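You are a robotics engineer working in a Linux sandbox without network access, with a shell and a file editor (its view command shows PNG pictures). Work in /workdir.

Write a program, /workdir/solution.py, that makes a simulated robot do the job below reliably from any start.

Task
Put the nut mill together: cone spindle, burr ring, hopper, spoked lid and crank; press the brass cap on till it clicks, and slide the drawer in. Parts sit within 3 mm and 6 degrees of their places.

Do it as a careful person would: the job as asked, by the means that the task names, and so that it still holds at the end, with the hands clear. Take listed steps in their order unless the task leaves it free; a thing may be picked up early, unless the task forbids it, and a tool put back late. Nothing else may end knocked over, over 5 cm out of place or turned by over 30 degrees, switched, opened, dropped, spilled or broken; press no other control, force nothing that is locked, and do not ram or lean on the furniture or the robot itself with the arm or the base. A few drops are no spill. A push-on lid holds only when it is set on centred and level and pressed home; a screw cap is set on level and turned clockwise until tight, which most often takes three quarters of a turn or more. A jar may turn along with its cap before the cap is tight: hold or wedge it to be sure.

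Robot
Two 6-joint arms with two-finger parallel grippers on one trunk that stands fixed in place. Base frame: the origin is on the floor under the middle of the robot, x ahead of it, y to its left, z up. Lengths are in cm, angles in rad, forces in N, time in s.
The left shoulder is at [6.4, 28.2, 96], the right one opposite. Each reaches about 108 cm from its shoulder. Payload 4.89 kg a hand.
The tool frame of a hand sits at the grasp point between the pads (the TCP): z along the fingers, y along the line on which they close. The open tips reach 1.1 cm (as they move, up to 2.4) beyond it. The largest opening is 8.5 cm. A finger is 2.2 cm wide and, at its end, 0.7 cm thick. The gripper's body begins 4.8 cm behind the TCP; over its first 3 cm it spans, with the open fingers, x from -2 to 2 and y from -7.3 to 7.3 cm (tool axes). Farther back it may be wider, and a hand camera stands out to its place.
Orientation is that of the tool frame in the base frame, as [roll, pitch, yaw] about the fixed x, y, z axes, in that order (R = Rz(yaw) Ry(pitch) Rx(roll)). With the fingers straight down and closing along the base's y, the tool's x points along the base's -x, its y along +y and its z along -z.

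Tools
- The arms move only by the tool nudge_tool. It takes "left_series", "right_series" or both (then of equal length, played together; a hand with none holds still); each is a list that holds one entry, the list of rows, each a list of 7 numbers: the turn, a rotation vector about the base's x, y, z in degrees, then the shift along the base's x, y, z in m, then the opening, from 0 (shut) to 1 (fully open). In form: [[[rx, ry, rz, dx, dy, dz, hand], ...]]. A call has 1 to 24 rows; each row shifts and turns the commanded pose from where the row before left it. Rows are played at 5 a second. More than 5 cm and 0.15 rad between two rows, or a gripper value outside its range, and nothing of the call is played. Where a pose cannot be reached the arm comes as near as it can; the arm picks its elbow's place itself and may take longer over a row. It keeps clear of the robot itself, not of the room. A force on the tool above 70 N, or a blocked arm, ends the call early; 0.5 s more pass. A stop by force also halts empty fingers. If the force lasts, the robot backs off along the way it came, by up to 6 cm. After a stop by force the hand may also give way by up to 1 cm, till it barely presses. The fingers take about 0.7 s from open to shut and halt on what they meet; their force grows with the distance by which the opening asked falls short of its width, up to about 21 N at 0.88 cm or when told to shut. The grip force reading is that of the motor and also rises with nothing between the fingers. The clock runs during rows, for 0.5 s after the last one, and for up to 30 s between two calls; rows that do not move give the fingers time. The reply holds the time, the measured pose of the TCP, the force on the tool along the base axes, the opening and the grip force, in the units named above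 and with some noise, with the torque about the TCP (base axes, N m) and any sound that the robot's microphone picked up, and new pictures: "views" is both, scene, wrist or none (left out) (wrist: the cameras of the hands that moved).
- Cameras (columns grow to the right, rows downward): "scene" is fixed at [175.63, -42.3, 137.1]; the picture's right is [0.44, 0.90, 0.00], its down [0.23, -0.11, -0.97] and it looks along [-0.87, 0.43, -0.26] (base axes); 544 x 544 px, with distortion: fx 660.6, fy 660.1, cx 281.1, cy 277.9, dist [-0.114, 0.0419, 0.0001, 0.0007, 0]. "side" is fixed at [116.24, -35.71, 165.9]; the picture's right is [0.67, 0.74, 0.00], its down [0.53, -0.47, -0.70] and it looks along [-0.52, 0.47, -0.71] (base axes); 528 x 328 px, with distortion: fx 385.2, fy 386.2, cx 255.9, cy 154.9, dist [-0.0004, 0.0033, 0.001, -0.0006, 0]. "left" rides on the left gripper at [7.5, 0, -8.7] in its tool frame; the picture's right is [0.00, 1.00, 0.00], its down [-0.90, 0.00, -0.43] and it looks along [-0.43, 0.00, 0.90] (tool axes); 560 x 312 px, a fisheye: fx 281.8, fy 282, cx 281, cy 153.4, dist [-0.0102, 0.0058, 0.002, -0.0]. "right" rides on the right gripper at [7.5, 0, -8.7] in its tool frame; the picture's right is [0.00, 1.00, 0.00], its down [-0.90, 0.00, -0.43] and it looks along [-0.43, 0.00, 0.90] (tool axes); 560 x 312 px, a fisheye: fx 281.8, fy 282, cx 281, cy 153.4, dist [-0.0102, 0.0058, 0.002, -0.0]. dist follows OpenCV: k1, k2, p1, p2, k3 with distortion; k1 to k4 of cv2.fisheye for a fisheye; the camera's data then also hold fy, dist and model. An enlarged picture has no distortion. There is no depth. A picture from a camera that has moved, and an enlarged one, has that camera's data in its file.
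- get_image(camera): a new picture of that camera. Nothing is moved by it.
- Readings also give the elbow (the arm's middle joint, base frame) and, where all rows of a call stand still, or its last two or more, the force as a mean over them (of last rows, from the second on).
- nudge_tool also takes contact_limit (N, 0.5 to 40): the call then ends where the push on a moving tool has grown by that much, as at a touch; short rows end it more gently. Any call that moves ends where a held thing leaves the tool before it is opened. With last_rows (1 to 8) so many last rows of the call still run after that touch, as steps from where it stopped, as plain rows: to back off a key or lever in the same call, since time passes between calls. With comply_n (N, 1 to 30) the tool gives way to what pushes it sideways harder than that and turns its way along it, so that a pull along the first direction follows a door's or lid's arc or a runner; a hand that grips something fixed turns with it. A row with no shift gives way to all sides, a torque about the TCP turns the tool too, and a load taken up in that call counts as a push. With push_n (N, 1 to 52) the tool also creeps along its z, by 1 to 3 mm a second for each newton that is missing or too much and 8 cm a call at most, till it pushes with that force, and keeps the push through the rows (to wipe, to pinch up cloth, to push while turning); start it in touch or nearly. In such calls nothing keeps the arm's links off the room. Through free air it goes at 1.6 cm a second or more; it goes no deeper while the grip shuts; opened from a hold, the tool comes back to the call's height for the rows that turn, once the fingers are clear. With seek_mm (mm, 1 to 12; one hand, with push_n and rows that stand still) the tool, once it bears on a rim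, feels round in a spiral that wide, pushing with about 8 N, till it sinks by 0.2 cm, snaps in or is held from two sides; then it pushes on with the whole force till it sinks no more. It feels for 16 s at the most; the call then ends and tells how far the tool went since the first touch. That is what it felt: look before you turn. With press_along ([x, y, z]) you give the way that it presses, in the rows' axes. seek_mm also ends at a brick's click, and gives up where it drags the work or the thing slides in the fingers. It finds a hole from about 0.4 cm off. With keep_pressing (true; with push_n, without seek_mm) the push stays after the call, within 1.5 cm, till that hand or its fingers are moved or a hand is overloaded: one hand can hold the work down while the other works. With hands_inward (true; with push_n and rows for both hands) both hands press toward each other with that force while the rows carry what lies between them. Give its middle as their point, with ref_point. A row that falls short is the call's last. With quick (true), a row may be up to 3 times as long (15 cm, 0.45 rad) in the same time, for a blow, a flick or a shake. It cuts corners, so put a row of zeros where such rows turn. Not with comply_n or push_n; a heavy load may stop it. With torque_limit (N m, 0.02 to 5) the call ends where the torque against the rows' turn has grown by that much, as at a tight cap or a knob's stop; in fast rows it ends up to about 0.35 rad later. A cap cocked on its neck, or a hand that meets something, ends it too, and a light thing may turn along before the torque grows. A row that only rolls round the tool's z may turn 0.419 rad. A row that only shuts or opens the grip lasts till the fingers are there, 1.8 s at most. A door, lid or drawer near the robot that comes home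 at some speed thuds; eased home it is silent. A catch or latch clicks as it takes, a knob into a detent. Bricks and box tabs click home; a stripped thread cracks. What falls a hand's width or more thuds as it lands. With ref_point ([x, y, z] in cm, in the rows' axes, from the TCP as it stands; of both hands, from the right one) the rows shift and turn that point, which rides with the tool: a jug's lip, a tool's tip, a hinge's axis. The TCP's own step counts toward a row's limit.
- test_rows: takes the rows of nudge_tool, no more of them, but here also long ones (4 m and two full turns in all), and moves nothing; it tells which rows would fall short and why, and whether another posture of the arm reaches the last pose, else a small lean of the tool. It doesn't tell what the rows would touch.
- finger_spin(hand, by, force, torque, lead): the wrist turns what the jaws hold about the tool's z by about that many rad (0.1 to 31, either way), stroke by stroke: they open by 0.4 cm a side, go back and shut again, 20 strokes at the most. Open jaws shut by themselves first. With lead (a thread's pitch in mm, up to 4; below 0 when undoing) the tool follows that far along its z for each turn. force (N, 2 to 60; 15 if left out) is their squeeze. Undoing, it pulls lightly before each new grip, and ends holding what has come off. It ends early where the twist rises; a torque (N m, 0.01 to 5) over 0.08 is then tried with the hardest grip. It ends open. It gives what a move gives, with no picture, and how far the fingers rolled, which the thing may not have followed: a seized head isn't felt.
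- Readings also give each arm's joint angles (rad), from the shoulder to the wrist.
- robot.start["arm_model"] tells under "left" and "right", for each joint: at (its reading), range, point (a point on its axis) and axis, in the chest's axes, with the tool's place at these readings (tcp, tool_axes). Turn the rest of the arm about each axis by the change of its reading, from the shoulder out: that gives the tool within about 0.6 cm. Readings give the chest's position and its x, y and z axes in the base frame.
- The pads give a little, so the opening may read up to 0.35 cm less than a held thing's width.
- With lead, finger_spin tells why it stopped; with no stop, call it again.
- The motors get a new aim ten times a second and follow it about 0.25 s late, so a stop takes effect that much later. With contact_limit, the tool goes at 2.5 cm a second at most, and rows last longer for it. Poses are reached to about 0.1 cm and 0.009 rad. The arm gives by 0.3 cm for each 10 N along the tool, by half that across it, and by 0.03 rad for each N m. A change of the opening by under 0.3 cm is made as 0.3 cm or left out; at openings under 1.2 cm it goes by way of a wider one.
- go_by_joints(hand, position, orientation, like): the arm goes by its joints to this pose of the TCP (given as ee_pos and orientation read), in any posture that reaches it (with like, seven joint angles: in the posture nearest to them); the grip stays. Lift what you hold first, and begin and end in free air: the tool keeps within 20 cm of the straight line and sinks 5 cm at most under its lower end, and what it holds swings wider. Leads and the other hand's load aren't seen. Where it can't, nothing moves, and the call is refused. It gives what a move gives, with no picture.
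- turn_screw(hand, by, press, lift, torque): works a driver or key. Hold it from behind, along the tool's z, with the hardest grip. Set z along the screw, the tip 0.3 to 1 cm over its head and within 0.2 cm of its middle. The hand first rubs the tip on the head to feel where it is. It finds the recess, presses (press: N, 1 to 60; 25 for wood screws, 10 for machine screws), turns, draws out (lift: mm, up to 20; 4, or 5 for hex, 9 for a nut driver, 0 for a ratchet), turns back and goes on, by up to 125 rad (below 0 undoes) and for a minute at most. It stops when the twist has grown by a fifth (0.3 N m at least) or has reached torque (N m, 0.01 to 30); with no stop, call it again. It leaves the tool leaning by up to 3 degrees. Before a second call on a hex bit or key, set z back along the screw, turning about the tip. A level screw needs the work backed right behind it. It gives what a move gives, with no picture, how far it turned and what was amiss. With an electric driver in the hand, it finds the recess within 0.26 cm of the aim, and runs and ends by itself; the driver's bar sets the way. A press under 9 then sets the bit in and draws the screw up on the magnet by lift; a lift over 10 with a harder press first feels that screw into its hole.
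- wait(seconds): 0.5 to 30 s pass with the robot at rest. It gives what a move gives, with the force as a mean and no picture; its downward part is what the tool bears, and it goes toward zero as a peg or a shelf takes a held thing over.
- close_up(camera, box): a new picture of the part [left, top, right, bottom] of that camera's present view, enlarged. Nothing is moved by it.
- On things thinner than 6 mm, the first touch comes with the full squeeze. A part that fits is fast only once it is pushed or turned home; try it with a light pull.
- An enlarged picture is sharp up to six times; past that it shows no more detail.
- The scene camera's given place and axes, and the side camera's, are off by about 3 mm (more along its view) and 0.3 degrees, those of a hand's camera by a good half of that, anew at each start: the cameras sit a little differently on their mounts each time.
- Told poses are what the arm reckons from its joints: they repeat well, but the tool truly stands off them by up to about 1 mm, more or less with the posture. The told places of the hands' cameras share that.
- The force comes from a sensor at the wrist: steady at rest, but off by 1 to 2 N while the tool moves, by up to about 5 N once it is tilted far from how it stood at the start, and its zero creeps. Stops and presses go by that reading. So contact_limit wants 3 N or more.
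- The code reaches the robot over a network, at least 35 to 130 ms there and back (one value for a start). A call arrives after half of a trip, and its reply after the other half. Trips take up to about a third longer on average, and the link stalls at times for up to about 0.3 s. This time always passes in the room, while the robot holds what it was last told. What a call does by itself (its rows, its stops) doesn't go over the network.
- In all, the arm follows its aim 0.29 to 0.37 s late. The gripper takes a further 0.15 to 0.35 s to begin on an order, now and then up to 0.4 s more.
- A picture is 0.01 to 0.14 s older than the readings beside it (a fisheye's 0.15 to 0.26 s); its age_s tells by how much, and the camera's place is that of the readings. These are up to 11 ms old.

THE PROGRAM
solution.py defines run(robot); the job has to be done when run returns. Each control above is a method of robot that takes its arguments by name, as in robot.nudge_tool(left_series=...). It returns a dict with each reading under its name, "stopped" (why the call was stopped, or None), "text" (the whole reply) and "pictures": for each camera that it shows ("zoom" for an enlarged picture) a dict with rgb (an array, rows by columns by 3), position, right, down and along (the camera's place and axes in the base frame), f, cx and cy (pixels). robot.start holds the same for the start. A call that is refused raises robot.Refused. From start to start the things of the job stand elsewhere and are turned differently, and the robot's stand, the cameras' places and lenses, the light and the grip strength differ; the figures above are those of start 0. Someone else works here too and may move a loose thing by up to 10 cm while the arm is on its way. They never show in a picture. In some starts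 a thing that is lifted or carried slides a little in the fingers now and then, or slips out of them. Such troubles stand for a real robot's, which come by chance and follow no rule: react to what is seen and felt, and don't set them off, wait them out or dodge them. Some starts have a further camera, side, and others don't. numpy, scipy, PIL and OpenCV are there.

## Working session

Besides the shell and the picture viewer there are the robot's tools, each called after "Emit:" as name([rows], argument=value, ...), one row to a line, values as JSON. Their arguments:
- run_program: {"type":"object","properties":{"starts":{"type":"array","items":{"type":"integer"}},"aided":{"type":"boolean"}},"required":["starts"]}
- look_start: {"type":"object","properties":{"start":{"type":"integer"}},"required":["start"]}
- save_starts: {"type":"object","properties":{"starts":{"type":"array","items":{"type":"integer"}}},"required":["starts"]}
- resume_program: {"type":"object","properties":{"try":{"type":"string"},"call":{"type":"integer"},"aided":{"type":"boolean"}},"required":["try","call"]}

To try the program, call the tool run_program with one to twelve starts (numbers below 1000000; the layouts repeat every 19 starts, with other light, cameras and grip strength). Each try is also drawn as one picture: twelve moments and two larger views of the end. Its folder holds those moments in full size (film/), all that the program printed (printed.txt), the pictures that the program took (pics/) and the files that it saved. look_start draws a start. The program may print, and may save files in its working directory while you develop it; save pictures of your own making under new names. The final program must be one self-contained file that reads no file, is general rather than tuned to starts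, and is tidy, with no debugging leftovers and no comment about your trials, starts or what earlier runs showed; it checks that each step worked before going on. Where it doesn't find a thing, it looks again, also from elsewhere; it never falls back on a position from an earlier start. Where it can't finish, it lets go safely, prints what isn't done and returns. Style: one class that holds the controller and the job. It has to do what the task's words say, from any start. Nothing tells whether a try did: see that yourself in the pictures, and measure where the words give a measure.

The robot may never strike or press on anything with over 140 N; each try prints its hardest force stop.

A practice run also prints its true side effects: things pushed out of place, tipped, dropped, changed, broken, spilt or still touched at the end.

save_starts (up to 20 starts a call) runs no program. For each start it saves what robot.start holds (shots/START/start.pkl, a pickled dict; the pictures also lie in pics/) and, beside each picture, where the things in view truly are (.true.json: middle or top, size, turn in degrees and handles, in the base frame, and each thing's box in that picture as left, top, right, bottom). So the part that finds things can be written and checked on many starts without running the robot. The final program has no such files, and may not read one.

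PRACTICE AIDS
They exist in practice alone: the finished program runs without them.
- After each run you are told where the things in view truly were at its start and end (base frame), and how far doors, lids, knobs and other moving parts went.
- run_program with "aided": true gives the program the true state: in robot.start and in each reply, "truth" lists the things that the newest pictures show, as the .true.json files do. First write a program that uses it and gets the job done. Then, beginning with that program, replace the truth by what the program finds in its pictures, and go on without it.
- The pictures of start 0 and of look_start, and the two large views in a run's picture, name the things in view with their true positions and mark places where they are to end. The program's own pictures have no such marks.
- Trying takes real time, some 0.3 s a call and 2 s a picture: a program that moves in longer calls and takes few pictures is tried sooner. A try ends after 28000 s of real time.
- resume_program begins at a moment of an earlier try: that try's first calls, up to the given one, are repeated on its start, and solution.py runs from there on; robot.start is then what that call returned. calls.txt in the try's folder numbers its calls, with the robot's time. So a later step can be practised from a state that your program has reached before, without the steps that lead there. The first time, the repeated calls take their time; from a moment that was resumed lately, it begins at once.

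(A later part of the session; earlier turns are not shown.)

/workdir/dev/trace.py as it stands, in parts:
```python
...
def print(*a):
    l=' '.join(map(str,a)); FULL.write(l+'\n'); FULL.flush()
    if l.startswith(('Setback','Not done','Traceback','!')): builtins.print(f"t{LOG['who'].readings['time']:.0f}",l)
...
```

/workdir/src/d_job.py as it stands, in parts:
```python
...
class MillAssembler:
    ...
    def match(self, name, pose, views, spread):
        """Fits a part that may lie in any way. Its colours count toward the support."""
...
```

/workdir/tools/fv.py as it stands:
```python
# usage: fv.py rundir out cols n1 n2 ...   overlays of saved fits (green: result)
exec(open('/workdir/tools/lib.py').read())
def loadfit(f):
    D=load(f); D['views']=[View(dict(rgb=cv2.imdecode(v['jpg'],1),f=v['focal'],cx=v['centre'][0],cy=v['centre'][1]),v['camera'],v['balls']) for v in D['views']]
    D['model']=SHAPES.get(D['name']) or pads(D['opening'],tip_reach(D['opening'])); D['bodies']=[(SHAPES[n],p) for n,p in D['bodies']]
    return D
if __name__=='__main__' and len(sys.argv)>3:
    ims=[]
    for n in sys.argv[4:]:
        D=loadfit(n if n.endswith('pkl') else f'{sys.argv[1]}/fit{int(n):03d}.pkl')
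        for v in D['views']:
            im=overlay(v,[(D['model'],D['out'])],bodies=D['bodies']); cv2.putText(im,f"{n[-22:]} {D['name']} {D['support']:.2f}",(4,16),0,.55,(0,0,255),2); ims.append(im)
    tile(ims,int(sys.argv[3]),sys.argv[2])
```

View /tmp/a.png

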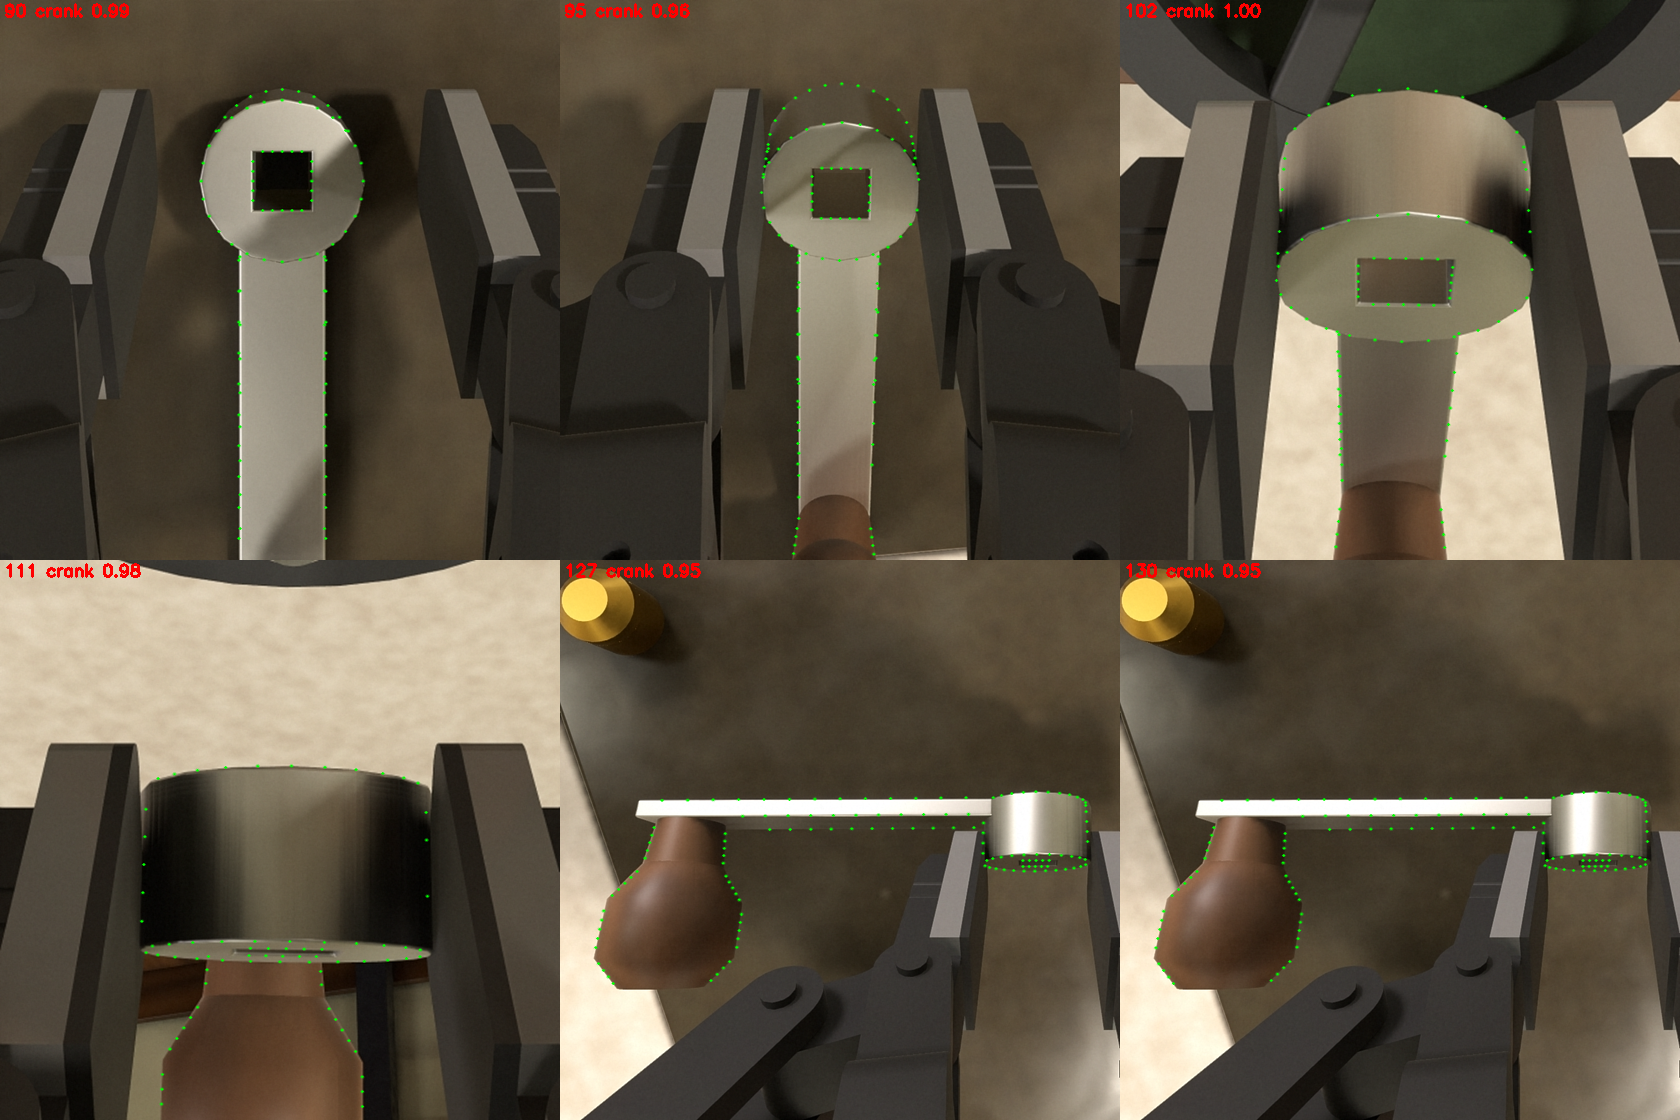

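```bash
cd /workdir; cat > tools/sag.py <<'E'
import re,sys,glob
for f in sys.argv[2:]:
    L=open(f).read().split('\n'); name=sys.argv[1]
    for i,l in enumerate(L):
        m=re.match(r'PLAN %s t\d+ (\w+) head (-?\d+)->(-?\d+) tilt (-?\d+)->(-?\d+).*yaw (-?[\d.]+) lean'%name,l)
        if m:
            seq=[];y0=None
            for k in L[i+1:]:
                if k.startswith(('PLAN','SEAT','Setback')): end=k[:50];break
                q=re.match(r'\s+fit\d+ %s sup ([\d.]+) \[(.*?)\] yaw (-?[\d.]+) lean ([\d.]+)'%name,k)
                if q:
                    if y0 is None:y0=float(q[3])
                    if float(q[1])>0.8: seq.append(q[4])
            if y0 is not None: print(f.split('/')[1],m[1][0],'about',round((float(m[2])-y0)%360),'tilt',m[4],m[5],'leans',' '.join(seq[2:12]),'|',end)
E
python3 tools/sag.py crank runs/02[2-9]_*/log.txt runs/030_*/log.txt; cat dev/trace.py
```

```text
022_start16 l about 45 tilt 25 25 leans 1.7 0.8 3.8 | SEAT crank [ 0.06 -0.   -0.09] 3.8
022_start23 l about 120 tilt 25 25 leans 4.6 0.5 5.0 | SEAT crank [0.07 0.06 0.14] 5.0
022_start28 l about 180 tilt 25 25 leans 1.4 0.9 | SEAT crank [-0.1  -0.28 -0.07] 1.5
022_start29 l about 180 tilt 25 25 leans 0.7 11.7 6.3 | SEAT crank [ 0.07  0.06 -0.03] 6.3
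022_start30 l about 90 tilt 25 25 leans 1.0 2.5 3.1 | SEAT crank [-0.1   0.22 -0.13] 3.1
022_start31 l about 210 tilt 25 25 leans 1.0 0.4 4.7 | SEAT crank [-0.05 -0.01 -0.06] 4.7
023_start22 l about 104 tilt 25 25 leans 2.6 0.7 | SEAT crank [-0.14  0.04 -0.12] 3.0
023_start32 r about 180 tilt 25 25 leans 1.9 0.8 4.6 | SEAT crank [ 0.01  0.02 -0.19] 4.6
023_start33 l about 135 tilt 25 25 leans 0.5 0.8 4.6 | SEAT crank [0.02 0.11 0.19] 4.6
023_start34 l about 271 tilt 25 25 leans 0.9 0.4 3.2 | SEAT crank [ 0.02 -0.01 -0.14] 3.2
023_start36 l about 90 tilt 25 25 leans 1.5 0.8 2.2 | SEAT crank [-0.03  0.1  -0.27] 2.2
023_start37 l about 270 tilt 25 25 leans 1.5 0.9 4.6 | SEAT crank [-0.14 -0.05 -0.17] 4.6
024_start32 l about 180 tilt 25 25 leans 1.0 | Setback: the crank slipped out of the fingers.
024_start32 r about 180 tilt 26 25 leans 1.4 1.4 5.7 | SEAT crank [-0.04  0.19 -0.08] 5.7
025_start16 l about 44 tilt 25 25 leans 1.9 1.2 4.8 | SEAT crank [-0.    0.05 -0.05] 4.8
025_start33 l about 224 tilt 25 25 leans 0.2 0.9 0.3 | SEAT crank [ 0.08 -0.27  0.14] 0.3
025_start36 l about 90 tilt 25 25 leans 1.9 2.0 1.0 2.8 2.0 2.4 2.5 1.7 3.0 | SEAT crank [ 0.06  0.01 -0.21] 3.0
026_start36 l about 90 tilt 25 25 leans 1.6 1.6 0.4 2.5 1.8 1.5 2.0 1.4 3.5 | SEAT crank [-0.04  0.03 -0.12] 3.5
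027_start103 l about 90 tilt 25 25 leans  | Setback: the crank slipped out of the fingers.
027_start103 r about 300 tilt 24 25 leans  | Setback: the crank slipped out of the fingers.
027_start103 l about 272 tilt -30 45 leans 1.7 | PLAN crank t918 left head -30->-28 tilt 26->25 cos
027_start103 l about 150 tilt 26 25 leans 0.2 0.7 | Setback: the spindle is not where it was.
027_start104 l about 180 tilt 25 25 leans 1.1 0.9 1.5 | SEAT crank [ 0.02 -0.07 -0.09] 1.5
027_start106 l about 90 tilt 25 25 leans 0.6 0.1 0.7 1.4 1.5 0.6 1.2 1.6 2.3 | SEAT crank [0.07 0.03 0.04] 2.3
027_start108 r about 180 tilt 25 25 leans 1.4 1.0 4.8 | SEAT crank [ 0.02  0.04 -0.11] 4.8
028_start100 l about 164 tilt 25 25 leans 5.0 0.9 4.2 | SEAT crank [-0.02  0.02  0.2 ] 4.2
028_start103 l about 90 tilt 25 25 leans 0.6 1.1 0.9 0.6 0.6 0.3 0.4 1.1 3.4 | SEAT crank [-0.05  0.04  0.06] 3.4
028_start110 l about 269 tilt 25 25 leans 0.6 0.8 1.0 1.5 3.3 | SEAT crank [ 0.03 -0.07  0.05] 3.3
028_start111 l about 44 tilt 25 25 leans 0.4 0.4 4.7 | SEAT crank [0.03 0.11 0.2 ] 4.7
028_start112 l about 90 tilt 25 25 leans 2.0 3.3 | SEAT crank [0.02 0.03 0.05] 3.3
028_start113 l about 270 tilt 25 25 leans 0.6 1.0 0.3 4.0 0.7 3.2 | SEAT crank [0.02 0.02 0.05] 3.2
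029_start101 l about 45 tilt 25 25 leans 0.8 0.3 4.1 | SEAT crank [-0.11  0.18  0.17] 4.1
029_start102 l about 105 tilt 12 12 leans 0.4 1.1 0.5 0.7 4.6 | SEAT crank [-0.06  0.12  0.08] 4.6
029_start107 l about 285 tilt 25 25 leans 0.4 0.7 0.2 0.8 3.7 | SEAT crank [0.01 0.1  0.13] 3.7
029_start109 l about 239 tilt 25 25 leans 0.5 2.0 2.2 7.2 2.6 3.2 4.2 | SEAT crank [0.03 0.05 0.08] 4.2
029_start114 l about 225 tilt 25 25 leans 0.2 0.9 0.9 | SEAT crank [ 0.03 -0.12  0.06] 0.9
029_start115 l about 180 tilt 25 25 leans 1.6 0.6 3.8 | SEAT crank [ 0.03 -0.14  0.  ] 3.8
029_start116 l about 151 tilt 25 25 leans 1.0 | Setback: the crank slipped out of the fingers.
029_start116 l about 239 tilt 27 25 leans 0.6 3.7 3.7 | SEAT crank [0.01 0.03 0.15] 3.7
029_start117 l about 105 tilt 25 25 leans 0.5 0.2 4.3 | SEAT crank [-0.1   0.07 -0.  ] 4.3
030_start101 l about 44 tilt 25 25 leans  | Setback: the crank is not where it was.
030_start101 l about 121 tilt 35 35 leans 1.0 1.1 1.0 4.5 7.0 5.0 7.7 0.1 1.7 | SEAT crank [0.09 0.23 0.19] 1.7
030_start105 l about 180 tilt 25 25 leans 14.3 12.4 17.8 18.8 28.4 28.9 24.2 24.7 21.6 23.3 | Setback: the crank cannot be lined up with its sea
030_start105 l about 270 tilt 29 -45 leans 75.6 76.0 75.3 | Setback: the crank slipped out of the fingers.
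030_start105 l about 269 tilt -31 45 leans  | Setback: the crank slipped out of the fingers.
030_start118 l about 120 tilt 25 25 leans 4.9 4.9 4.5 1.6 5.8 16.4 5.2 5.2 5.0 4.5 | SEAT crank [-0.06  0.07  0.14] 4.8
030_start119 l about 165 tilt 25 25 leans 0.8 0.4 3.7 | SEAT crank [-0.03  0.17  0.02] 3.7
030_start120 l about 45 tilt 25 25 leans 0.7 0.5 3.3 | SEAT crank [0.04 0.17 0.14] 3.3
030_start121 l about 105 tilt 12 12 leans 0.5 1.2 0.5 0.8 0.6 0.0 0.5 0.2 0.3 3.9 | SEAT crank [0.03 0.06 0.08] 3.9
030_start122 l about 90 tilt 25 25 leans  | Setback: the crank is not where it was.
030_start122 l about 255 tilt 26 25 leans 0.6 3.3 0.7 3.4 16.4 0.4 0.4 0.7 4.0 3.0 | SEAT crank [ 0.05 -0.07  0.01] 3.0
030_start123 l about 180 tilt 25 25 leans 3.7 35.1 35.6 35.4 35.1 35.7 35.4 36.1 34.3 6.3 | SEAT crank [ 0.02  0.   -0.11] 3.9
030_start124 l about 180 tilt 25 25 leans 0.1 1.6 0.4 | SEAT crank [0.01 0.15 0.02] 0.4


import pickle, time, traceback
np.set_printoptions(precision=2, suppress=True, linewidth=170)
NAMES={'nut mill case':'case','cone spindle':'spindle','burr ring':'ring','hopper':'hopper','spoked lid':'lid','crank':'crank','mill drawer':'drawer','brass cap':'cap','spindle block':'block'}
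def topose(n,t):
    T=turn(z=t['yaw']-(90 if n in('case','drawer','ring') else 0));T[:3,3]=t['centre'];T[2,3]=t['foot_top_z'][0]
    if n=='crank':T[:3,3]-=4.05*T[:3,0]
    if n=='drawer':T[:3,3]-=1.85*T[:3,0]
    return T
def desc(p): return f"{p[:3,3]} yaw {bearing(p[:3,0]):.1f} lean {lean(p):.1f}"
_fit=fit; LOG=dict(n=0,who=None,on=False)
def fit(model,pose,views,spread,frame=None,bodies=()):
    r=_fit(model,pose,views,spread,frame,bodies)
    name=next((n for n in SHAPES if SHAPES[n] is model),'other')
    if 'mute' in LOG: LOG['mute'].append(views)
    elif len(views)==5: print(f'   far {name} {r.support:.2f}')
    else:
        LOG['n']+=1
        print(f"   fit{LOG['n']:03d} {name} sup {r.support:.2f} {desc(r.pose)} d {r.pose[:3,3]-pose[:3,3]} r {turn_between(pose,r.pose)}")
        vs=pack(views)
        pickle.dump(dict(name=name,pose=pose,views=vs,spread=spread,frame=frame,bodies=[(next((n for n in SHAPES if SHAPES[n] is m),'other'),p) for m,p in bodies],out=r.pose,support=r.support,tool=LOG['who'].tool(),opening=LOG['who'].readings[LOG['who'].hand+'_opening']),open(f"fit{LOG['n']:03d}.pkl",'wb'))
    return r
def pack(vs): return [dict(camera=v.camera,focal=v.focal,centre=v.centre,balls=v.balls,jpg=cv2.imencode('.png',v.rgb)[1]) for v in vs]
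class Traced(MillAssembler):
    def __init__(s,robot):
        super().__init__(robot); LOG['who']=s; s.truth={}; s.note(robot.start)
    def note(s,rep):
        tr=rep.get('truth')
        if tr:
            for t in (tr['things'] if isinstance(tr,dict) else tr):
                if t['name'] in NAMES: s.truth[NAMES[t['name']]]=topose(NAMES[t['name']],t)
    def play(s,tools,**o):
        h0=s.heard; held=s.held
        try: r=super().play(tools,**o)
        except Setback:
            p=s.tool()@s.in_hand; print(f"!SLIP {held} at {desc(p)} case {s.parts['case'][:2,3] if 'case' in s.parts else ''} heard {s.heard[len(h0):]}"); raise
        L=s.readings; h=s.hand
        if r or 'push_n' in o: print(f"   t{L['time']:.0f} {list(o.values())} stop={r and r[8:].replace('the force on the tool changed by as much as was asked','touch').split(';')[0]} p {s.tool()[:3,3]} off {s.tool()[:3,3]-tools[-1][:3,3]} F {L[h+'_contact_force']} T {L[h+'_wrist_torque']} op {L[h+'_opening']}")
        if r and 'short' in r: print('!SHORT',L['text'][:300].replace('\n',' '),L[h+'_joint angles'],'aim',tools[-1][:3,3],'head',bearing(s.tool()[:3,1])+90,'tilt',np.degrees(np.arcsin(s.tool()[2,0])))
        if s.heard!=h0: print('   >> heard',s.heard)
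        return r
    def route(s,goal):
        r=super().route(goal); c,g=s.strain(r)
        if g.min()<0.6: print(f"   ROUTE gap {g.min():.1f} at row {g.argmin()}/{len(r)} held {s.held}")
        return r
    def reach(s,name,p):
        T=s.parts[name]@p.hold; G=p.goal@p.hold
        print(f"PLAN {name} t{s.readings['time']:.0f} {p.hand} head {bearing(T[:3,1])+90:.0f}->{bearing(G[:3,1])+90:.0f} tilt {np.degrees(np.arcsin(T[2,0])):.0f}->{np.degrees(np.arcsin(G[2,0])):.0f} cost {p.cost:.1f} goal {desc(p.goal)}")
        super().reach(name,p)
    def inspect(s,name,spread):
        super().inspect(name,spread); o=s.off_place(name,DRAWER_HOME if name=='drawer' else SEATS[name].place); print('SEAT',name,o[:3,3],round(lean(o),1))
    def examine(s,name,guess):
        LOG['mute']=[]; r=super().examine(name,guess); got=LOG.pop('mute')
        if got:
            s.ne=getattr(s,'ne',0)+1; pickle.dump(dict(name=name,guess=guess,parts=dict(s.parts),out=r.pose,support=r.support,views=pack(got[0])),open(f'exam{s.ne}.pkl','wb'))
        print('EXAM',getattr(s,'ne',0),name,'guess',desc(guess),'-> %.2f'%r.support,desc(r.pose)); return r
    def survey(s):
        vs=super().survey(); s.ns=getattr(s,'ns',0)+1
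        pickle.dump(pack(vs),open(f'survey{s.ns}.pkl','wb')); return vs
    def take_stock(s):
        t=time.process_time()
        try: super().take_stock()
        finally: s.after_stock(t)
    def after_stock(s,t):
        print('STOCK cpu',round(time.process_time()-t,1),'t',s.readings['time'],{h:e[:3,3] for h,e in s.camera_error.items()})
        for n,p in s.parts.items(): print('  ',n,desc(p))
        pickle.dump((s.parts,s.clutter.data,s.camera_error,s.mounted,s.work_area),open(f'stock{s.ns}.pkl','wb'))
SETBACKS_ALLOWED=4
import builtins
FULL=open('log.txt','w'); BRIEF=[]
def print(*a):
    l=' '.join(map(str,a)); FULL.write(l+'\n'); FULL.flush()
    if l.startswith(('Setback','Not done','Traceback','!')): builtins.print(f"t{LOG['who'].readings['time']:.0f}",l)
def run(robot):
    try: Traced(robot).assemble()
    except Exception: print('Traceback '+traceback.format_exc()[-900:])
    import resource; print('MEM',resource.getrusage(resource.RUSAGE_SELF).ru_maxrss//1024,'cpu',round(time.process_time()))
```

```bash
cd /workdir; for s in 122 101; do echo == $s; grep -v MEM runs/030_start$s/log.txt | cut -c1-200 | awk '/PLAN crank/{f=1} f{print; n++} n>42{exit}' | grep -v far; done; echo; grep -v MEM runs/030_start122/log.txt | grep -B14 -A6 "case is not where" | cut -c1-200; grep -h "finger_force" runs/030_start1{05,23,24}/calls.txt | head -3; head -c 600 runs/030_start105/calls.txt
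```

```text
== 122
PLAN crank t405 left head 214->-67 tilt 25->25 cost 1.6 goal [ 75.72  -3.59 106.15] yaw -157.3 lean 0.0
   fit092 crank sup 0.84 [69.35 21.88 90.03] yaw 124.2 lean 0.0 d [-0.16  0.01  0.03] r [ 0.   -0.    0.43]
   fit093 crank sup 0.19 [69.57 21.69 90.02] yaw 122.2 lean 0.0 d [ 0.22 -0.19 -0.  ] r [ 0.    0.   -1.98]
   fit094 crank sup 0.20 [69.64 21.62 90.07] yaw 122.6 lean 0.0 d [ 0.28 -0.26  0.04] r [ 0.   0.  -1.6]
Setback: the crank is not where it was.
EXAM 1 crank guess [73.82 25.24 90.03] yaw 70.7 lean 1.4 -> 0.83 [73.77 25.13 90.1 ] yaw 70.6 lean 0.7
STOCK cpu 88.9 t 531.6 {'left': array([0.  , 0.08, 0.09]), 'right': array([-0.03, -0.04,  0.15])}
   case [75.82 -3.35 90.  ] yaw 113.5 lean 0.0
   spindle [75.88 -3.4  95.13] yaw 22.7 lean 0.3
   ring [75.83 -3.34 97.29] yaw 113.2 lean 0.5
   hopper [75.9  -3.38 98.47] yaw 8.2 lean 0.1
   lid [ 75.86  -3.35 103.28] yaw 83.8 lean 0.3
   drawer [64.38 10.9  90.  ] yaw 7.1 lean 0.0
   block [80.67 15.79 90.  ] yaw 28.7 lean 0.0
   cap [59.82 34.34 90.  ] yaw 0.0 lean 0.0
   crank [73.77 25.13 90.1 ] yaw 70.6 lean 0.7
PLAN crank t532 left head -34->-82 tilt 26->25 cost 1.6 goal [ 75.82  -3.4  106.1 ] yaw 22.7 lean 0.0
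   fit095 crank sup 0.90 [73.74 25.13 90.13] yaw 70.6 lean 0.7 d [-0.04  0.    0.04] r [ 0.    0.   -0.02]
   fit096 crank sup 0.93 [73.74 25.07 90.19] yaw 70.8 lean 0.7 d [ 0.01 -0.06  0.05] r [0.   0.   0.22]
   fit097 crank sup 0.91 [73.68 25.02 93.1 ] yaw 70.7 lean 0.6 d [-0.03 -0.05 -0.06] r [ 1.21  0.15 -0.1 ]
   fit098 crank sup 0.91 [73.61 25.08 92.99] yaw 71.0 lean 3.3 d [-0.1   0.02  0.53] r [3.25 2.31 0.2 ]
   fit099 crank sup 0.61 [73.58 25.04 92.24] yaw 71.8 lean 1.2 d [-0.13 -0.03  0.58] r [-0.5   0.4   1.04]
   fit100 crank sup 0.89 [73.68 25.02 93.08] yaw 70.6 lean 0.7 d [-0.29  0.14  0.24] r [ 6.87  8.1  -0.15]
   fit101 crank sup 0.91 [73.61 25.08 92.99] yaw 71.0 lean 3.4 d [ 0.16 -0.16  0.06] r [-2.29 -5.8   0.16]
== 101
PLAN crank t397 left head -48->-43 tilt 25->25 cost 2.2 goal [ 82.39   0.35 106.08] yaw -88.3 lean 0.0
   fit099 crank sup 0.22 [78.34 45.3  89.99] yaw -92.4 lean 0.0 d [-0.24  0.11 -0.01] r [ 0.   -0.    0.89]
   fit100 crank sup 0.23 [78.57 45.27 89.88] yaw -92.8 lean 0.0 d [-0.01  0.08 -0.12] r [ 0.   -0.    0.51]
Setback: the crank is not where it was.
EXAM 1 crank guess [80.03 40.1  89.87] yaw -89.4 lean 0.4 -> 0.77 [80.05 40.12 89.89] yaw -89.4 lean 0.7
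STOCK cpu 87.6 t 524.9 {'left': array([-0.05,  0.06,  0.22]), 'right': array([-0.08,  0.1 ,  0.  ])}
   case [82.36  0.31 90.  ] yaw -178.6 lean 0.0
   spindle [82.32  0.27 95.03] yaw 1.5 lean 0.2
   ring [82.38  0.26 97.32] yaw -178.6 lean 0.1
   hopper [82.32  0.22 98.52] yaw 1.2 lean 0.3
   lid [ 82.31   0.22 103.34] yaw 1.7 lean 0.2
   drawer [70.04 25.87 90.  ] yaw -66.8 lean 0.0
   block [83.7  23.59 90.  ] yaw 13.6 lean 0.0
   cap [92.99  6.8  90.  ] yaw 0.0 lean 0.0
   crank [80.05 40.12 89.89] yaw -89.4 lean 0.7
PLAN crank t525 left head 31->31 tilt 35->35 cost 2.5 goal [ 82.36   0.28 106.1 ] yaw -88.5 lean 0.0
   fit101 crank sup 0.98 [80.06 40.26 89.94] yaw -89.6 lean 0.7 d [0.01 0.14 0.06] r [-0.    0.   -0.23]
   fit102 crank sup 0.99 [80.14 40.24 90.01] yaw -89.6 lean 0.7 d [ 0.08 -0.01  0.07] r [-0.    0.    0.06]
   fit103 crank sup 0.95 [80.17 40.22 93.16] yaw -90.0 lean 1.0 d [-0.02 -0.02  0.1 ] r [-0.48  0.77 -0.42]
   fit104 crank sup 0.94 [80.16 40.22 93.08] yaw -90.0 lean 1.1 d [-0.03 -0.02  0.72] r [-0.56  0.98 -0.42]
   fit105 crank sup 0.94 [80.16 40.23 92.95] yaw -89.9 lean 1.0 d [-0.03 -0.02  1.39] r [-0.44  0.9  -0.38]
   fit106 crank sup 0.97 [80.27 40.29 93.18] yaw -89.2 lean 4.5 d [-0.21 -0.12  0.41] r [-2.66  5.06  0.24]
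   fit107 crank sup 0.92 [80.03 40.16 93.19] yaw -90.8 lean 7.0 d [0.12 0.09 0.38] r [ 1.84 -2.12 -1.35]
   fit108 crank sup 0.96 [80.28 40.29 93.17] yaw -89.1 lean 5.0 d [-0.48 -0.29  0.33] r [-7.67 13.14  0.2 ]
   fit109 crank sup 0.90 [80.02 40.15 93.18] yaw -90.2 lean 7.7 d [0.39 0.23 0.26] r [  6.46 -10.17  -0.69]

   fit129 drawer sup 0.96 [64.19 10.94 89.95] yaw 7.2 lean 0.0 d [-0.19  0.04 -0.05] r [-0.    0.    0.17]
   fit130 drawer sup 0.99 [64.22 10.95 89.96] yaw 7.2 lean 0.0 d [0.02 0.01 0.01] r [-0.    0.   -0.01]
   fit131 drawer sup 0.99 [64.16 11.02 92.91] yaw 7.2 lean 0.2 d [-0.02  0.06  0.  ] r [-0.15 -0.06 -0.03]
   fit132 drawer sup 0.90 [70.4   9.11 94.11] yaw 113.7 lean 1.0 d [ 0.   -0.03  0.  ] r [-0.67 -0.42 -0.07]
   fit133 drawer sup 0.91 [70.41  9.1  94.1 ] yaw 113.7 lean 1.4 d [ 0.01 -0.03  0.7 ] r [-1.04 -0.55 -0.07]
   fit134 drawer sup 0.65 [70.89  8.66 93.14] yaw 113.5 lean 6.3 d [ 0.49 -0.48  0.54] r [-5.5  -2.64 -0.26]
   fit135 drawer sup 0.92 [70.42  9.09 94.11] yaw 113.6 lean 2.1 d [-0.18  0.39 -0.2 ] r [ 7.45  3.14 -0.12]
   fit136 drawer sup 0.89 [70.4   9.12 94.1 ] yaw 113.6 lean 0.6 d [ 0.23 -0.53  0.71] r [-9.5  -4.28 -0.03]
   fit137 drawer sup 0.92 [70.42  9.07 94.12] yaw 113.6 lean 2.9 d [-0.33  0.72 -0.76] r [15.86  6.82 -0.18]
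   fit138 drawer sup 0.54 [69.92 10.19 93.4 ] yaw 113.6 lean 18.1 d [-0.   -0.03  0.31] r [-1.51 -0.81 -0.04]
   fit139 drawer sup 0.48 [70.88  8.04 95.64] yaw 113.6 lean 33.8 d [ 0.02 -0.05  0.12] r [-3.19 -1.68 -0.17]
   fit140 drawer sup 0.51 [70.02 10.02 92.81] yaw 113.5 lean 22.5 d [ 0.36 -0.81 -0.08] r [-6.73 -2.96 -0.06]
   fit141 case sup 0.54 [75.64 -3.37 90.05] yaw 113.4 lean 0.0 d [-0.15 -0.01  0.07] r [ 0.    0.   -0.11]
   fit142 case sup 0.60 [75.82 -1.31 90.08] yaw 113.4 lean 0.0 d [0.03 2.04 0.1 ] r [ 0.   0.  -0.1]
Setback: the case is not where it was.
   fit143 drawer sup 0.99 [64.3  10.97 92.92] yaw 7.3 lean 0.9 d [ 0.03  0.   -0.02] r [ 0.22 -0.75  0.06]
   t711 [4.0] stop=in row 19 (left hand): touch p [67.18 11.26 93.6 ] off [0.   0.01 1.99] F [2.0, -0.6, -0.4] T [0.02, 0.26, -0.01] op 7.21
   far case 0.90
   far case 0.89
   far case 0.35
   far case 0.51
1 3.3 s nudge_tool
2 7.8 s nudge_tool
3 10.0 s nudge_tool
4 10.1 s close_up
5 12.6 s nudge_tool
6 12.6 s close_up
7 14.8 s nudge_tool
8 14.9 s close_up
9 17.1 s nudge_tool
10 17.3 s close_up
11 19.6 s nudge_tool
12 19.7 s close_up
13 21.8 s nudge_tool
14 21.9 s close_up
15 23.8 s nudge_tool
16 23.8 s close_up
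17 25.9 s nudge_tool
18 26.0 s close_up
19 28.2 s nudge_tool
20 28.3 s close_up
21 30.2 s nudge_tool
22 30.3 s close_up
23 32.6 s nudge_tool
24 32.6 s close_up
25 34.9 s nudge_tool
26 35.0 s close_up
27 36.9 s nudge_tool
28 36.9 s close_up
29 39.2 s nudge_tool
30 39.2 s close_up
31 41.5 s
```

```bash
cd /workdir; timeout 300 python3 tools/fv.py runs/030_start122 /tmp/a.png 3 141 142 132; grep -h "fit[0-9]* case" runs/02[89]_*/log.txt runs/030_*/log.txt | awk '{print $4}' | sort -n | head -30 | tr '\n' ' '; echo; for n in spindle ring hopper lid crank cap drawer; do echo $n; grep -h "fit[0-9]* $n" runs/028_*/log.txt | awk '{print $4}' | sort -n | head -20 | tr '\n' ' '; echo; done; cat src/b_vision.py
```

```text
0.54 0.56 0.60 0.68 0.68 0.69 0.69 0.69 0.70 0.72 0.74 0.76 0.77 0.82 0.83 0.85 0.86 0.87 0.87 0.87 0.88 0.88 0.89 0.89 0.89 0.90 0.90 0.90 0.90 0.90 
spindle
0.84 0.84 0.85 0.88 0.89 0.90 0.90 0.90 0.90 0.90 0.90 0.90 0.90 0.90 0.90 0.90 0.90 0.91 0.91 0.91 
ring
0.21 0.21 0.85 0.93 0.93 0.93 0.93 0.94 0.94 0.95 0.95 0.95 0.96 0.96 0.96 0.96 0.96 0.96 0.96 0.96 
hopper
0.12 0.18 0.46 0.52 0.56 0.83 0.87 0.87 0.87 0.87 0.88 0.88 0.88 0.89 0.89 0.89 0.89 0.89 0.90 0.90 
lid
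0.40 0.43 0.44 0.44 0.44 0.50 0.53 0.58 0.82 0.82 0.82 0.82 0.83 0.83 0.83 0.84 0.84 0.84 0.84 0.84 
crank
0.57 0.65 0.66 0.69 0.76 0.77 0.77 0.79 0.79 0.80 0.82 0.82 0.84 0.84 0.85 0.85 0.86 0.86 0.86 0.86 
cap
0.92 0.92 0.92 0.94 0.94 0.95 0.95 0.96 0.96 0.96 0.96 0.96 0.96 0.97 0.97 0.97 0.97 0.97 0.97 0.98 
drawer
0.54 0.57 0.60 0.61 0.62 0.62 0.64 0.65 0.67 0.68 0.69 0.70 0.71 0.73 0.74 0.74 0.74 0.76 0.76 0.76 
# ---------------------------------------------------------------- measuring a part in pictures

# light: log of the colours. edges: per pixel, the edge's strength (0 to 1) times the cosine and
# sine of twice its normal's angle. faint: the slope of an edge that is half lost in the grain.
Features = namedtuple("Features", "light edges faint")
Fit = namedtuple("Fit", "pose support")


class View:
    """A picture, its camera's pose (x right, y down, z ahead) and the hand's balls before it."""

    def __init__(self, picture, camera, balls):
        self.rgb, self.focal = picture["rgb"], picture["f"]
        self.camera, self.centre = camera, np.array([picture["cx"], picture["cy"]])
        self.balls = balls[apply(inverse(camera), balls[:, :3])[:, 2] > balls[:, 3]]


def by_support(found):
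    """A key that sorts the best fit first."""
    return -found.support


def nearest(views, pose):
    return sorted(views, key=lambda view: np.linalg.norm((view.camera - pose)[:3, 3]))[:5]


@lru_cache(maxsize=5)
def features(view):
    light = cv2.GaussianBlur(np.log(view.rgb.astype(np.float32) + 20), (0, 0), 1.1)
    gx, gy = (cv2.Sobel(light, cv2.CV_32F, *order, scale=1 / 8) for order in ((1, 0), (0, 1)))
    doubled = np.dstack([(gx * gx - gy * gy).mean(axis=2), (2 * gx * gy).mean(axis=2)])
    power = np.linalg.norm(doubled, axis=2, keepdims=True)
    faint = max(2.5 * np.sqrt(np.median(power)), 0.006)
    return Features(light, np.float32(doubled / (power + faint ** 2)), faint)


def project(view, points):
    local = apply(inverse(view.camera), points)
    return view.centre + view.focal * local[..., :2] / np.maximum(local[..., 2:], 0.1)


def in_frame(view, pixels):
    return ((pixels > 4) & (pixels < np.array(view.rgb.shape[1::-1]) - 5)).all(axis=-1)


def sample(image, pixels, border=cv2.BORDER_CONSTANT):
    image, pixels = np.asarray(image, np.float32), np.asarray(pixels, np.float32)
    return cv2.remap(image, pixels, None, cv2.INTER_LINEAR, borderMode=border)


def chroma(light):
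    return np.diff(light, axis=-1)


def colour_likeness(found, wanted):
    return np.exp(-((found - wanted) ** 2).sum(axis=-1) / (2 * 0.16 ** 2))


def moved(frame, change):
    """The motion for a shift and a turn along the frame's axes."""
    return frame @ shift(*change[:3]) @ turn(*change[3:]) @ inverse(frame)


def sight(view, edges, pose, frame):
    """Pixels and normals of edge samples, and how far each way of moving shifts them across."""
    points, tangents = apply(pose, edges[:, :3]), edges[:, 3:] @ pose[:3, :3].T
    pixels = project(view, points)
    normals = unit(project(view, points + 0.01 * tangents) - pixels) @ [[0, 1], [-1, 0]]
    slopes = [((project(view, apply(moved(frame, 0.01 * way), points)) - pixels) * normals).sum(1)
              for way in np.eye(6)]
    return pixels, normals, np.transpose(slopes) / 0.01


def samples_in_view(model, pose, view, bodies):
    edges = seen_edges(model, pose, view.camera[:3, 3], bodies, view.balls)
    points = apply(pose, edges[:, :3])
    end_on = np.abs((unit(points - view.camera[:3, 3]) * (edges[:, 3:] @ pose[:3, :3].T)).sum(1))
    return edges[in_frame(view, project(view, points)) & (end_on < 0.97)]


def best_on_grid(pose, frame, reach, view, edges):
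    """Tries a grid of changes up to `reach`. Returns the best one and the reach left after it."""
    _, normals, slopes = sight(view, edges, pose, frame)
    rate = np.percentile(np.abs(slopes), 95, axis=0) + 1e-6
    step = 2.0
    while np.prod(2 * np.round(rate * reach / step) + 1) > 9000:
        step *= 1.1
    counts = np.round(rate * reach / step).astype(int)
    axes = [np.arange(-n, n + 1) * step / r for n, r in zip(counts, rate)]
    changes = np.stack(np.meshgrid(*axes), axis=-1).reshape(-1, 6)
    turns = Rotation.from_rotvec(changes[:, 3:], degrees=True).as_matrix().transpose(0, 2, 1)
    local = inverse(frame) @ pose
    points = apply(local, edges[:, :3]) @ turns + changes[:, None, :3]
    pixels = project(view, apply(frame, points))
    ahead = project(view, apply(frame, points + 0.01 * edges[:, 3:] @ local[:3, :3].T @ turns))
    tx, ty = np.moveaxis(unit(ahead - pixels), -1, 0)
    field = sample(cv2.GaussianBlur(features(view).edges, (0, 0), 0.45 * step), pixels)
    score = (field[..., 0] * (ty * ty - tx * tx) - field[..., 1] * 2 * tx * ty).mean(axis=1)
    score *= 1 - 0.1 * ((changes / (reach + 1e-6)) ** 2).sum(axis=1)
    return changes[score.argmax()], np.minimum(reach, 1.3 * step / rate)


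def nearest_edges(view, pixels, normals, window):
    """For each sample, the offset of the likeliest edge along its normal, and its weight."""
    light, _, faint = features(view)
    across = np.arange(-int(2.5 * window) - 2, int(2.5 * window) + 3)
    tangents = normals @ [[0, 1], [-1, 0]]
    middle = pixels[:, None] + normals[:, None] * across[:, None]
    profile = np.mean([sample(light, middle + tangents[:, None] * t, cv2.BORDER_REPLICATE)
                       for t in (-2, 0, 2)], axis=0)
    slope = np.sqrt((np.gradient(profile, axis=1) ** 2).mean(axis=2))
    before, here, after = slope[:, :-2], slope[:, 1:-1], slope[:, 2:]
    offsets = across[1:-1] + 0.5 * (after - before) / np.maximum(2 * here - before - after, 1e-6)
    weights = (here >= before) & (here > after)
    weights = weights * here ** 2 / (here ** 2 + faint ** 2)
    weights *= np.exp(-0.5 * (offsets / window) ** 2)
    pick = np.arange(len(pixels)), (weights * here ** 0.3).argmax(axis=1)
    return np.clip(offsets[pick], across[0], across[-1]), weights[pick]


def refine(model, pose, views, spread, frame, bodies, change):
    """Draws the model onto the nearest edges, beginning with that change of its pose."""
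    for slack in (3, 3, 2, 2, 1.4, 1.4, 1, 1, 1):
        now, about = moved(frame, change) @ pose, shift(*(frame[:3, :3] @ change[:3])) @ frame
        if slack in (3, 1.4):
            seen = [(view, samples_in_view(model, now, view, bodies)) for view in views]
            seen = [(view, edges) for view, edges in seen if len(edges) >= 12]
        if not seen:
            return Fit(pose, 0.0)
        normal, wish, found = np.diag(spread ** -2), -change / spread ** 2, []
        for view, edges in seen:
            pixels, normals, slopes = sight(view, edges, now, about)
            per_cm = np.median(np.linalg.norm(slopes[:, :3], axis=1))
            window = max(1.3, 0.025 * per_cm)
            offsets, weights = nearest_edges(view, pixels, normals, slack * window)
            found.append(weights)
            weighted = slopes.T * weights * min(1, 60 / len(edges)) / window ** 2
            normal, wish = normal + weighted @ slopes, wish + weighted @ offsets
        change = change + np.linalg.solve(normal, wish)
    return Fit(moved(frame, change) @ pose, float(np.minimum(np.concatenate(found) / 0.6, 1).mean()))


def fit(model, pose, views, spread, frame=None, bodies=()):
    """Fits a part's pose to the edges in the views.

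    spread: how far off the given pose may well be along and about the axes of `frame`, which is
    the part's own if left out. bodies: what else may hide it. The support is the share of the
    model's edges that is found in the pictures. A pose far off has to have clearly more of it.
    """
    frame = pose if frame is None else frame
    spread = np.array(spread, float) + 1e-4
    change, reach = np.zeros(6), 2.5 * spread
    near = refine(model, pose, views, spread, frame, bodies, change)
    for _ in range(2):
        now = moved(frame, change) @ pose
        edges = samples_in_view(model, now, views[0], bodies)
        if len(edges) < 12:
            return near
        step, reach = best_on_grid(now, shift(*(frame[:3, :3] @ change[:3])) @ frame, reach,
                                   views[0], edges[::1 + len(edges) // 150])
        change += step
    far = refine(model, pose, views, spread, frame, bodies, change)
    return far if far.support > near.support + 0.03 else near


def paint_likeness(model, pose, views, bodies=()):
    """How well the part's colours agree with the views, from 0 to 1; None if none is seen."""
    points, found = apply(pose, model.paint[:, :3]), []
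    for view in views:
        pixels = project(view, points)
        seen = in_frame(view, pixels)
        seen &= unhidden(points, view.camera[:3, 3], [(model, pose), *bodies], view.balls)
        colours = chroma(sample(features(view).light, pixels[None])[0])
        found += list(colour_likeness(colours, model.paint[:, 3:])[seen])
    return float(np.mean(found)) if found else None


# ---------------------------------------------------------------- finding things on the counter

CELL = 0.2
AREA = Box(np.array([36.0, -48.0]), np.array([114.0, 66.0]))
CELLS = tuple(np.round((AREA.high - AREA.low) / CELL).astype(int))
Layer = namedtuple("Layer", "edges colours counts")


def flatten(view, bodies):
    """A view from above at half its size, ready to be fused: its edges with their angles in the
    base frame, its colours, and where neither the hand nor one of the bodies is in the way."""
    light, edges, _ = features(view)
    free = np.ones(light.shape[:2], np.float32)
    depths = apply(inverse(view.camera), view.balls[:, :3])[:, 2]
    for pixel, radius, depth in zip(project(view, view.balls[:, :3]), view.balls[:, 3], depths):
        cv2.circle(free, pixel.astype(int), int(1.15 * view.focal * radius / depth + 4), 0, -1)
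    for model, pose in bodies:
        corners = np.stack(np.meshgrid(*zip(*model.bounds)), axis=-1).reshape(-1, 3)
        hull = cv2.convexHull(project(view, apply(pose, corners)).astype(np.int32))
        cv2.fillConvexPoly(free, hull, 0)
    angle = 2 * np.radians(bearing(view.camera[:3, 0]))
    to_base = np.float32([[np.cos(angle), np.sin(angle)], [np.sin(angle), -np.cos(angle)]])
    edges = cv2.GaussianBlur(edges, (0, 0), 0.7) @ to_base
    image, free = np.dstack([edges, chroma(light)])[::2, ::2], free[::2, ::2].copy()
    return view, image * free[..., None], free


def cell_grid(height):
    """Maps a cell's (column, row, 1) to its place. Below the counter, the cells grow with depth."""
    scale = max(1, 1 - height / 40)
    x, y = (AREA.low + AREA.high + scale * (AREA.low - AREA.high)) / 2
    return np.array([[scale * CELL, 0, x], [0, scale * CELL, y], [0, 0, COUNTER + height], [0, 0, 1]])


def fuser(flat_views):
    """Gives a function that lays the views over each other at a height above the counter.
    Edges add up only at their true height."""
    @lru_cache(maxsize=None)
    def layer(height):
        sums, counts = np.zeros((*CELLS[::-1], 4), np.float32), np.zeros(CELLS[::-1], np.float32)
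        for view, image, free in flat_views:
            lens = np.c_[view.focal * np.eye(3)[:, :2], [*view.centre, 2]]
            warp = lens @ inverse(view.camera)[:3] @ cell_grid(height)
            for source, total in ((image, sums), (free, counts)):
                total += cv2.warpPerspective(source, warp, CELLS,
                                             flags=cv2.INTER_LINEAR | cv2.WARP_INVERSE_MAP)
        return Layer(np.float16(sums[..., :2] / (counts[..., None] + 0.3)),
                     np.float16(sums[..., 2:] / (counts[..., None] + 1e-3)), np.float16(counts))
    return layer


def search(layer, model, rest, yaws, count=5, near=None):
    """The likeliest poses of a part that lies as `rest` but for its place and yaw.
    near: a pose around which it is more likely."""
    overhead = 500 * UP
    edges = seen_edges(model, rest, overhead)
    edges = edges[np.abs(edges[:, 3:] @ rest[2, :3]) < 0.7]
    paint = model.paint[unhidden(apply(rest, model.paint[:, :3]), overhead, [(model, rest)])]
    edges, paint = edges[::1 + len(edges) // 110], paint[::1 + len(paint) // 24]
    (columns, rows), pad = CELLS, 75

    @lru_cache(maxsize=None)
    def edge_map(height, way):
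        doubled = -np.float32([np.cos(way * np.pi / 6), np.sin(way * np.pi / 6)])
        return np.pad(np.int8(np.round(100 * np.float32(layer(height).edges) @ doubled)), pad)

    @lru_cache(maxsize=None)
    def colour_map(height, wanted):
        return np.pad(np.int8(100 * colour_likeness(layer(height).colours, np.float32(wanted))), pad)

    def response(kind, point, key):
        j, i = pad + np.round(point[:2] / CELL).astype(int)
        return kind(round(2 * point[2]) / 2, key)[i:i + rows, j:j + columns]

    best, best_yaw = np.full((rows, columns), -1.0), np.zeros((rows, columns))
    for yaw in yaws:
        pose = turn(z=yaw) @ rest
        form, colour = np.zeros((2, rows, columns), np.int16)
        for point, tangent in zip(apply(pose, edges[:, :3]), edges[:, 3:] @ pose[:3, :3].T):
            form += response(edge_map, point, round(bearing(tangent) / 15) % 12)
        for point, wanted in zip(apply(pose, paint[:, :3]), paint[:, 3:]):
            colour += response(colour_map, point, tuple(wanted))
        score = form / len(edges) * (20 + 0.8 * colour / len(paint))
        best_yaw[score > best] = yaw
        best = np.maximum(best, score)
    if near is not None:
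        places = AREA.low + CELL * np.dstack(np.meshgrid(range(columns), range(rows)))
        best *= 1 + np.exp(-(np.linalg.norm(places - near[:2, 3], axis=2) / 15) ** 2)
    found = []
    for _ in range(count):
        i, j = np.unravel_index(best.argmax(), best.shape)
        place = AREA.low + CELL * np.array([j, i])
        found.append(shift(*place, COUNTER) @ turn(z=best_yaw[i, j]) @ rest)
        cv2.circle(best, (int(j), int(i)), int(2.5 / CELL), -1, -1)
    return found


def raised_points(flat_views, layer):
    """Points of whatever stands on the counter: edges on whose height several views agree."""
    heights = np.r_[-90, -60, -40, -25, -15, -8, -3, np.arange(0, 13, 0.5)]
    voxels = []
    for view, image, _ in flat_views:
        v, u = np.nonzero(np.linalg.norm(image[..., :2], axis=2) > 0.3)
        if not 0 < len(u) < 32000:
            continue
        own = image[v, u, :2]
        rays = np.c_[2 * np.c_[u, v] - view.centre, u * 0 + view.focal] @ view.camera[:3, :3].T
        eye, scores, points = view.camera[:3, 3], [], []
        for height in heights:
            points.append(eye + rays * ((COUNTER + height - eye[2]) / rays[:, 2:]))
            grid = cell_grid(height)
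            cells = ((points[-1][:, :2] - grid[:2, 2]) / grid[0, 0])[None]
            count = sample(layer(height).counts, cells)[0]
            others = sample(layer(height).edges, cells)[0] * (count[:, None] + 0.3) - own
            scores.append((others * unit(own)).sum(axis=1) / (count + 0.5) * (count > 1.5))
        scores = np.array(scores)
        level = (scores - 0.006 * np.maximum(heights, 0)[:, None]).argmax(axis=0)
        pick = level, np.arange(len(u))
        apart = np.abs(heights[:, None] - heights[level]) > 2
        sure = (heights[level] >= 1) & (scores[pick] > 0.2)
        sure &= scores[pick] > 1.35 * (scores * apart).max(axis=0)
        voxels.append(np.unique(np.round(np.array(points)[pick][sure] / 0.5), axis=0) * 0.5)
    voxels, votes = np.unique(np.vstack(voxels), axis=0, return_counts=True)
    return voxels[votes >= 3]


def solid_things(points):
    """Drops specks and lone straight lines, which shadows, glints and the floor give rise to."""
    tree = cKDTree(points)
    count, labels = connected_components(tree.sparse_distance_matrix(tree, 1.3), directed=False)
    groups = [points[labels == label] for label in range(count)]
    return np.vstack([points[:0]] + [group for group in groups if len(group) >= 20
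                                     and np.linalg.eigvalsh(np.cov(group[:, :2].T))[0] > 0.5 ** 2])
```

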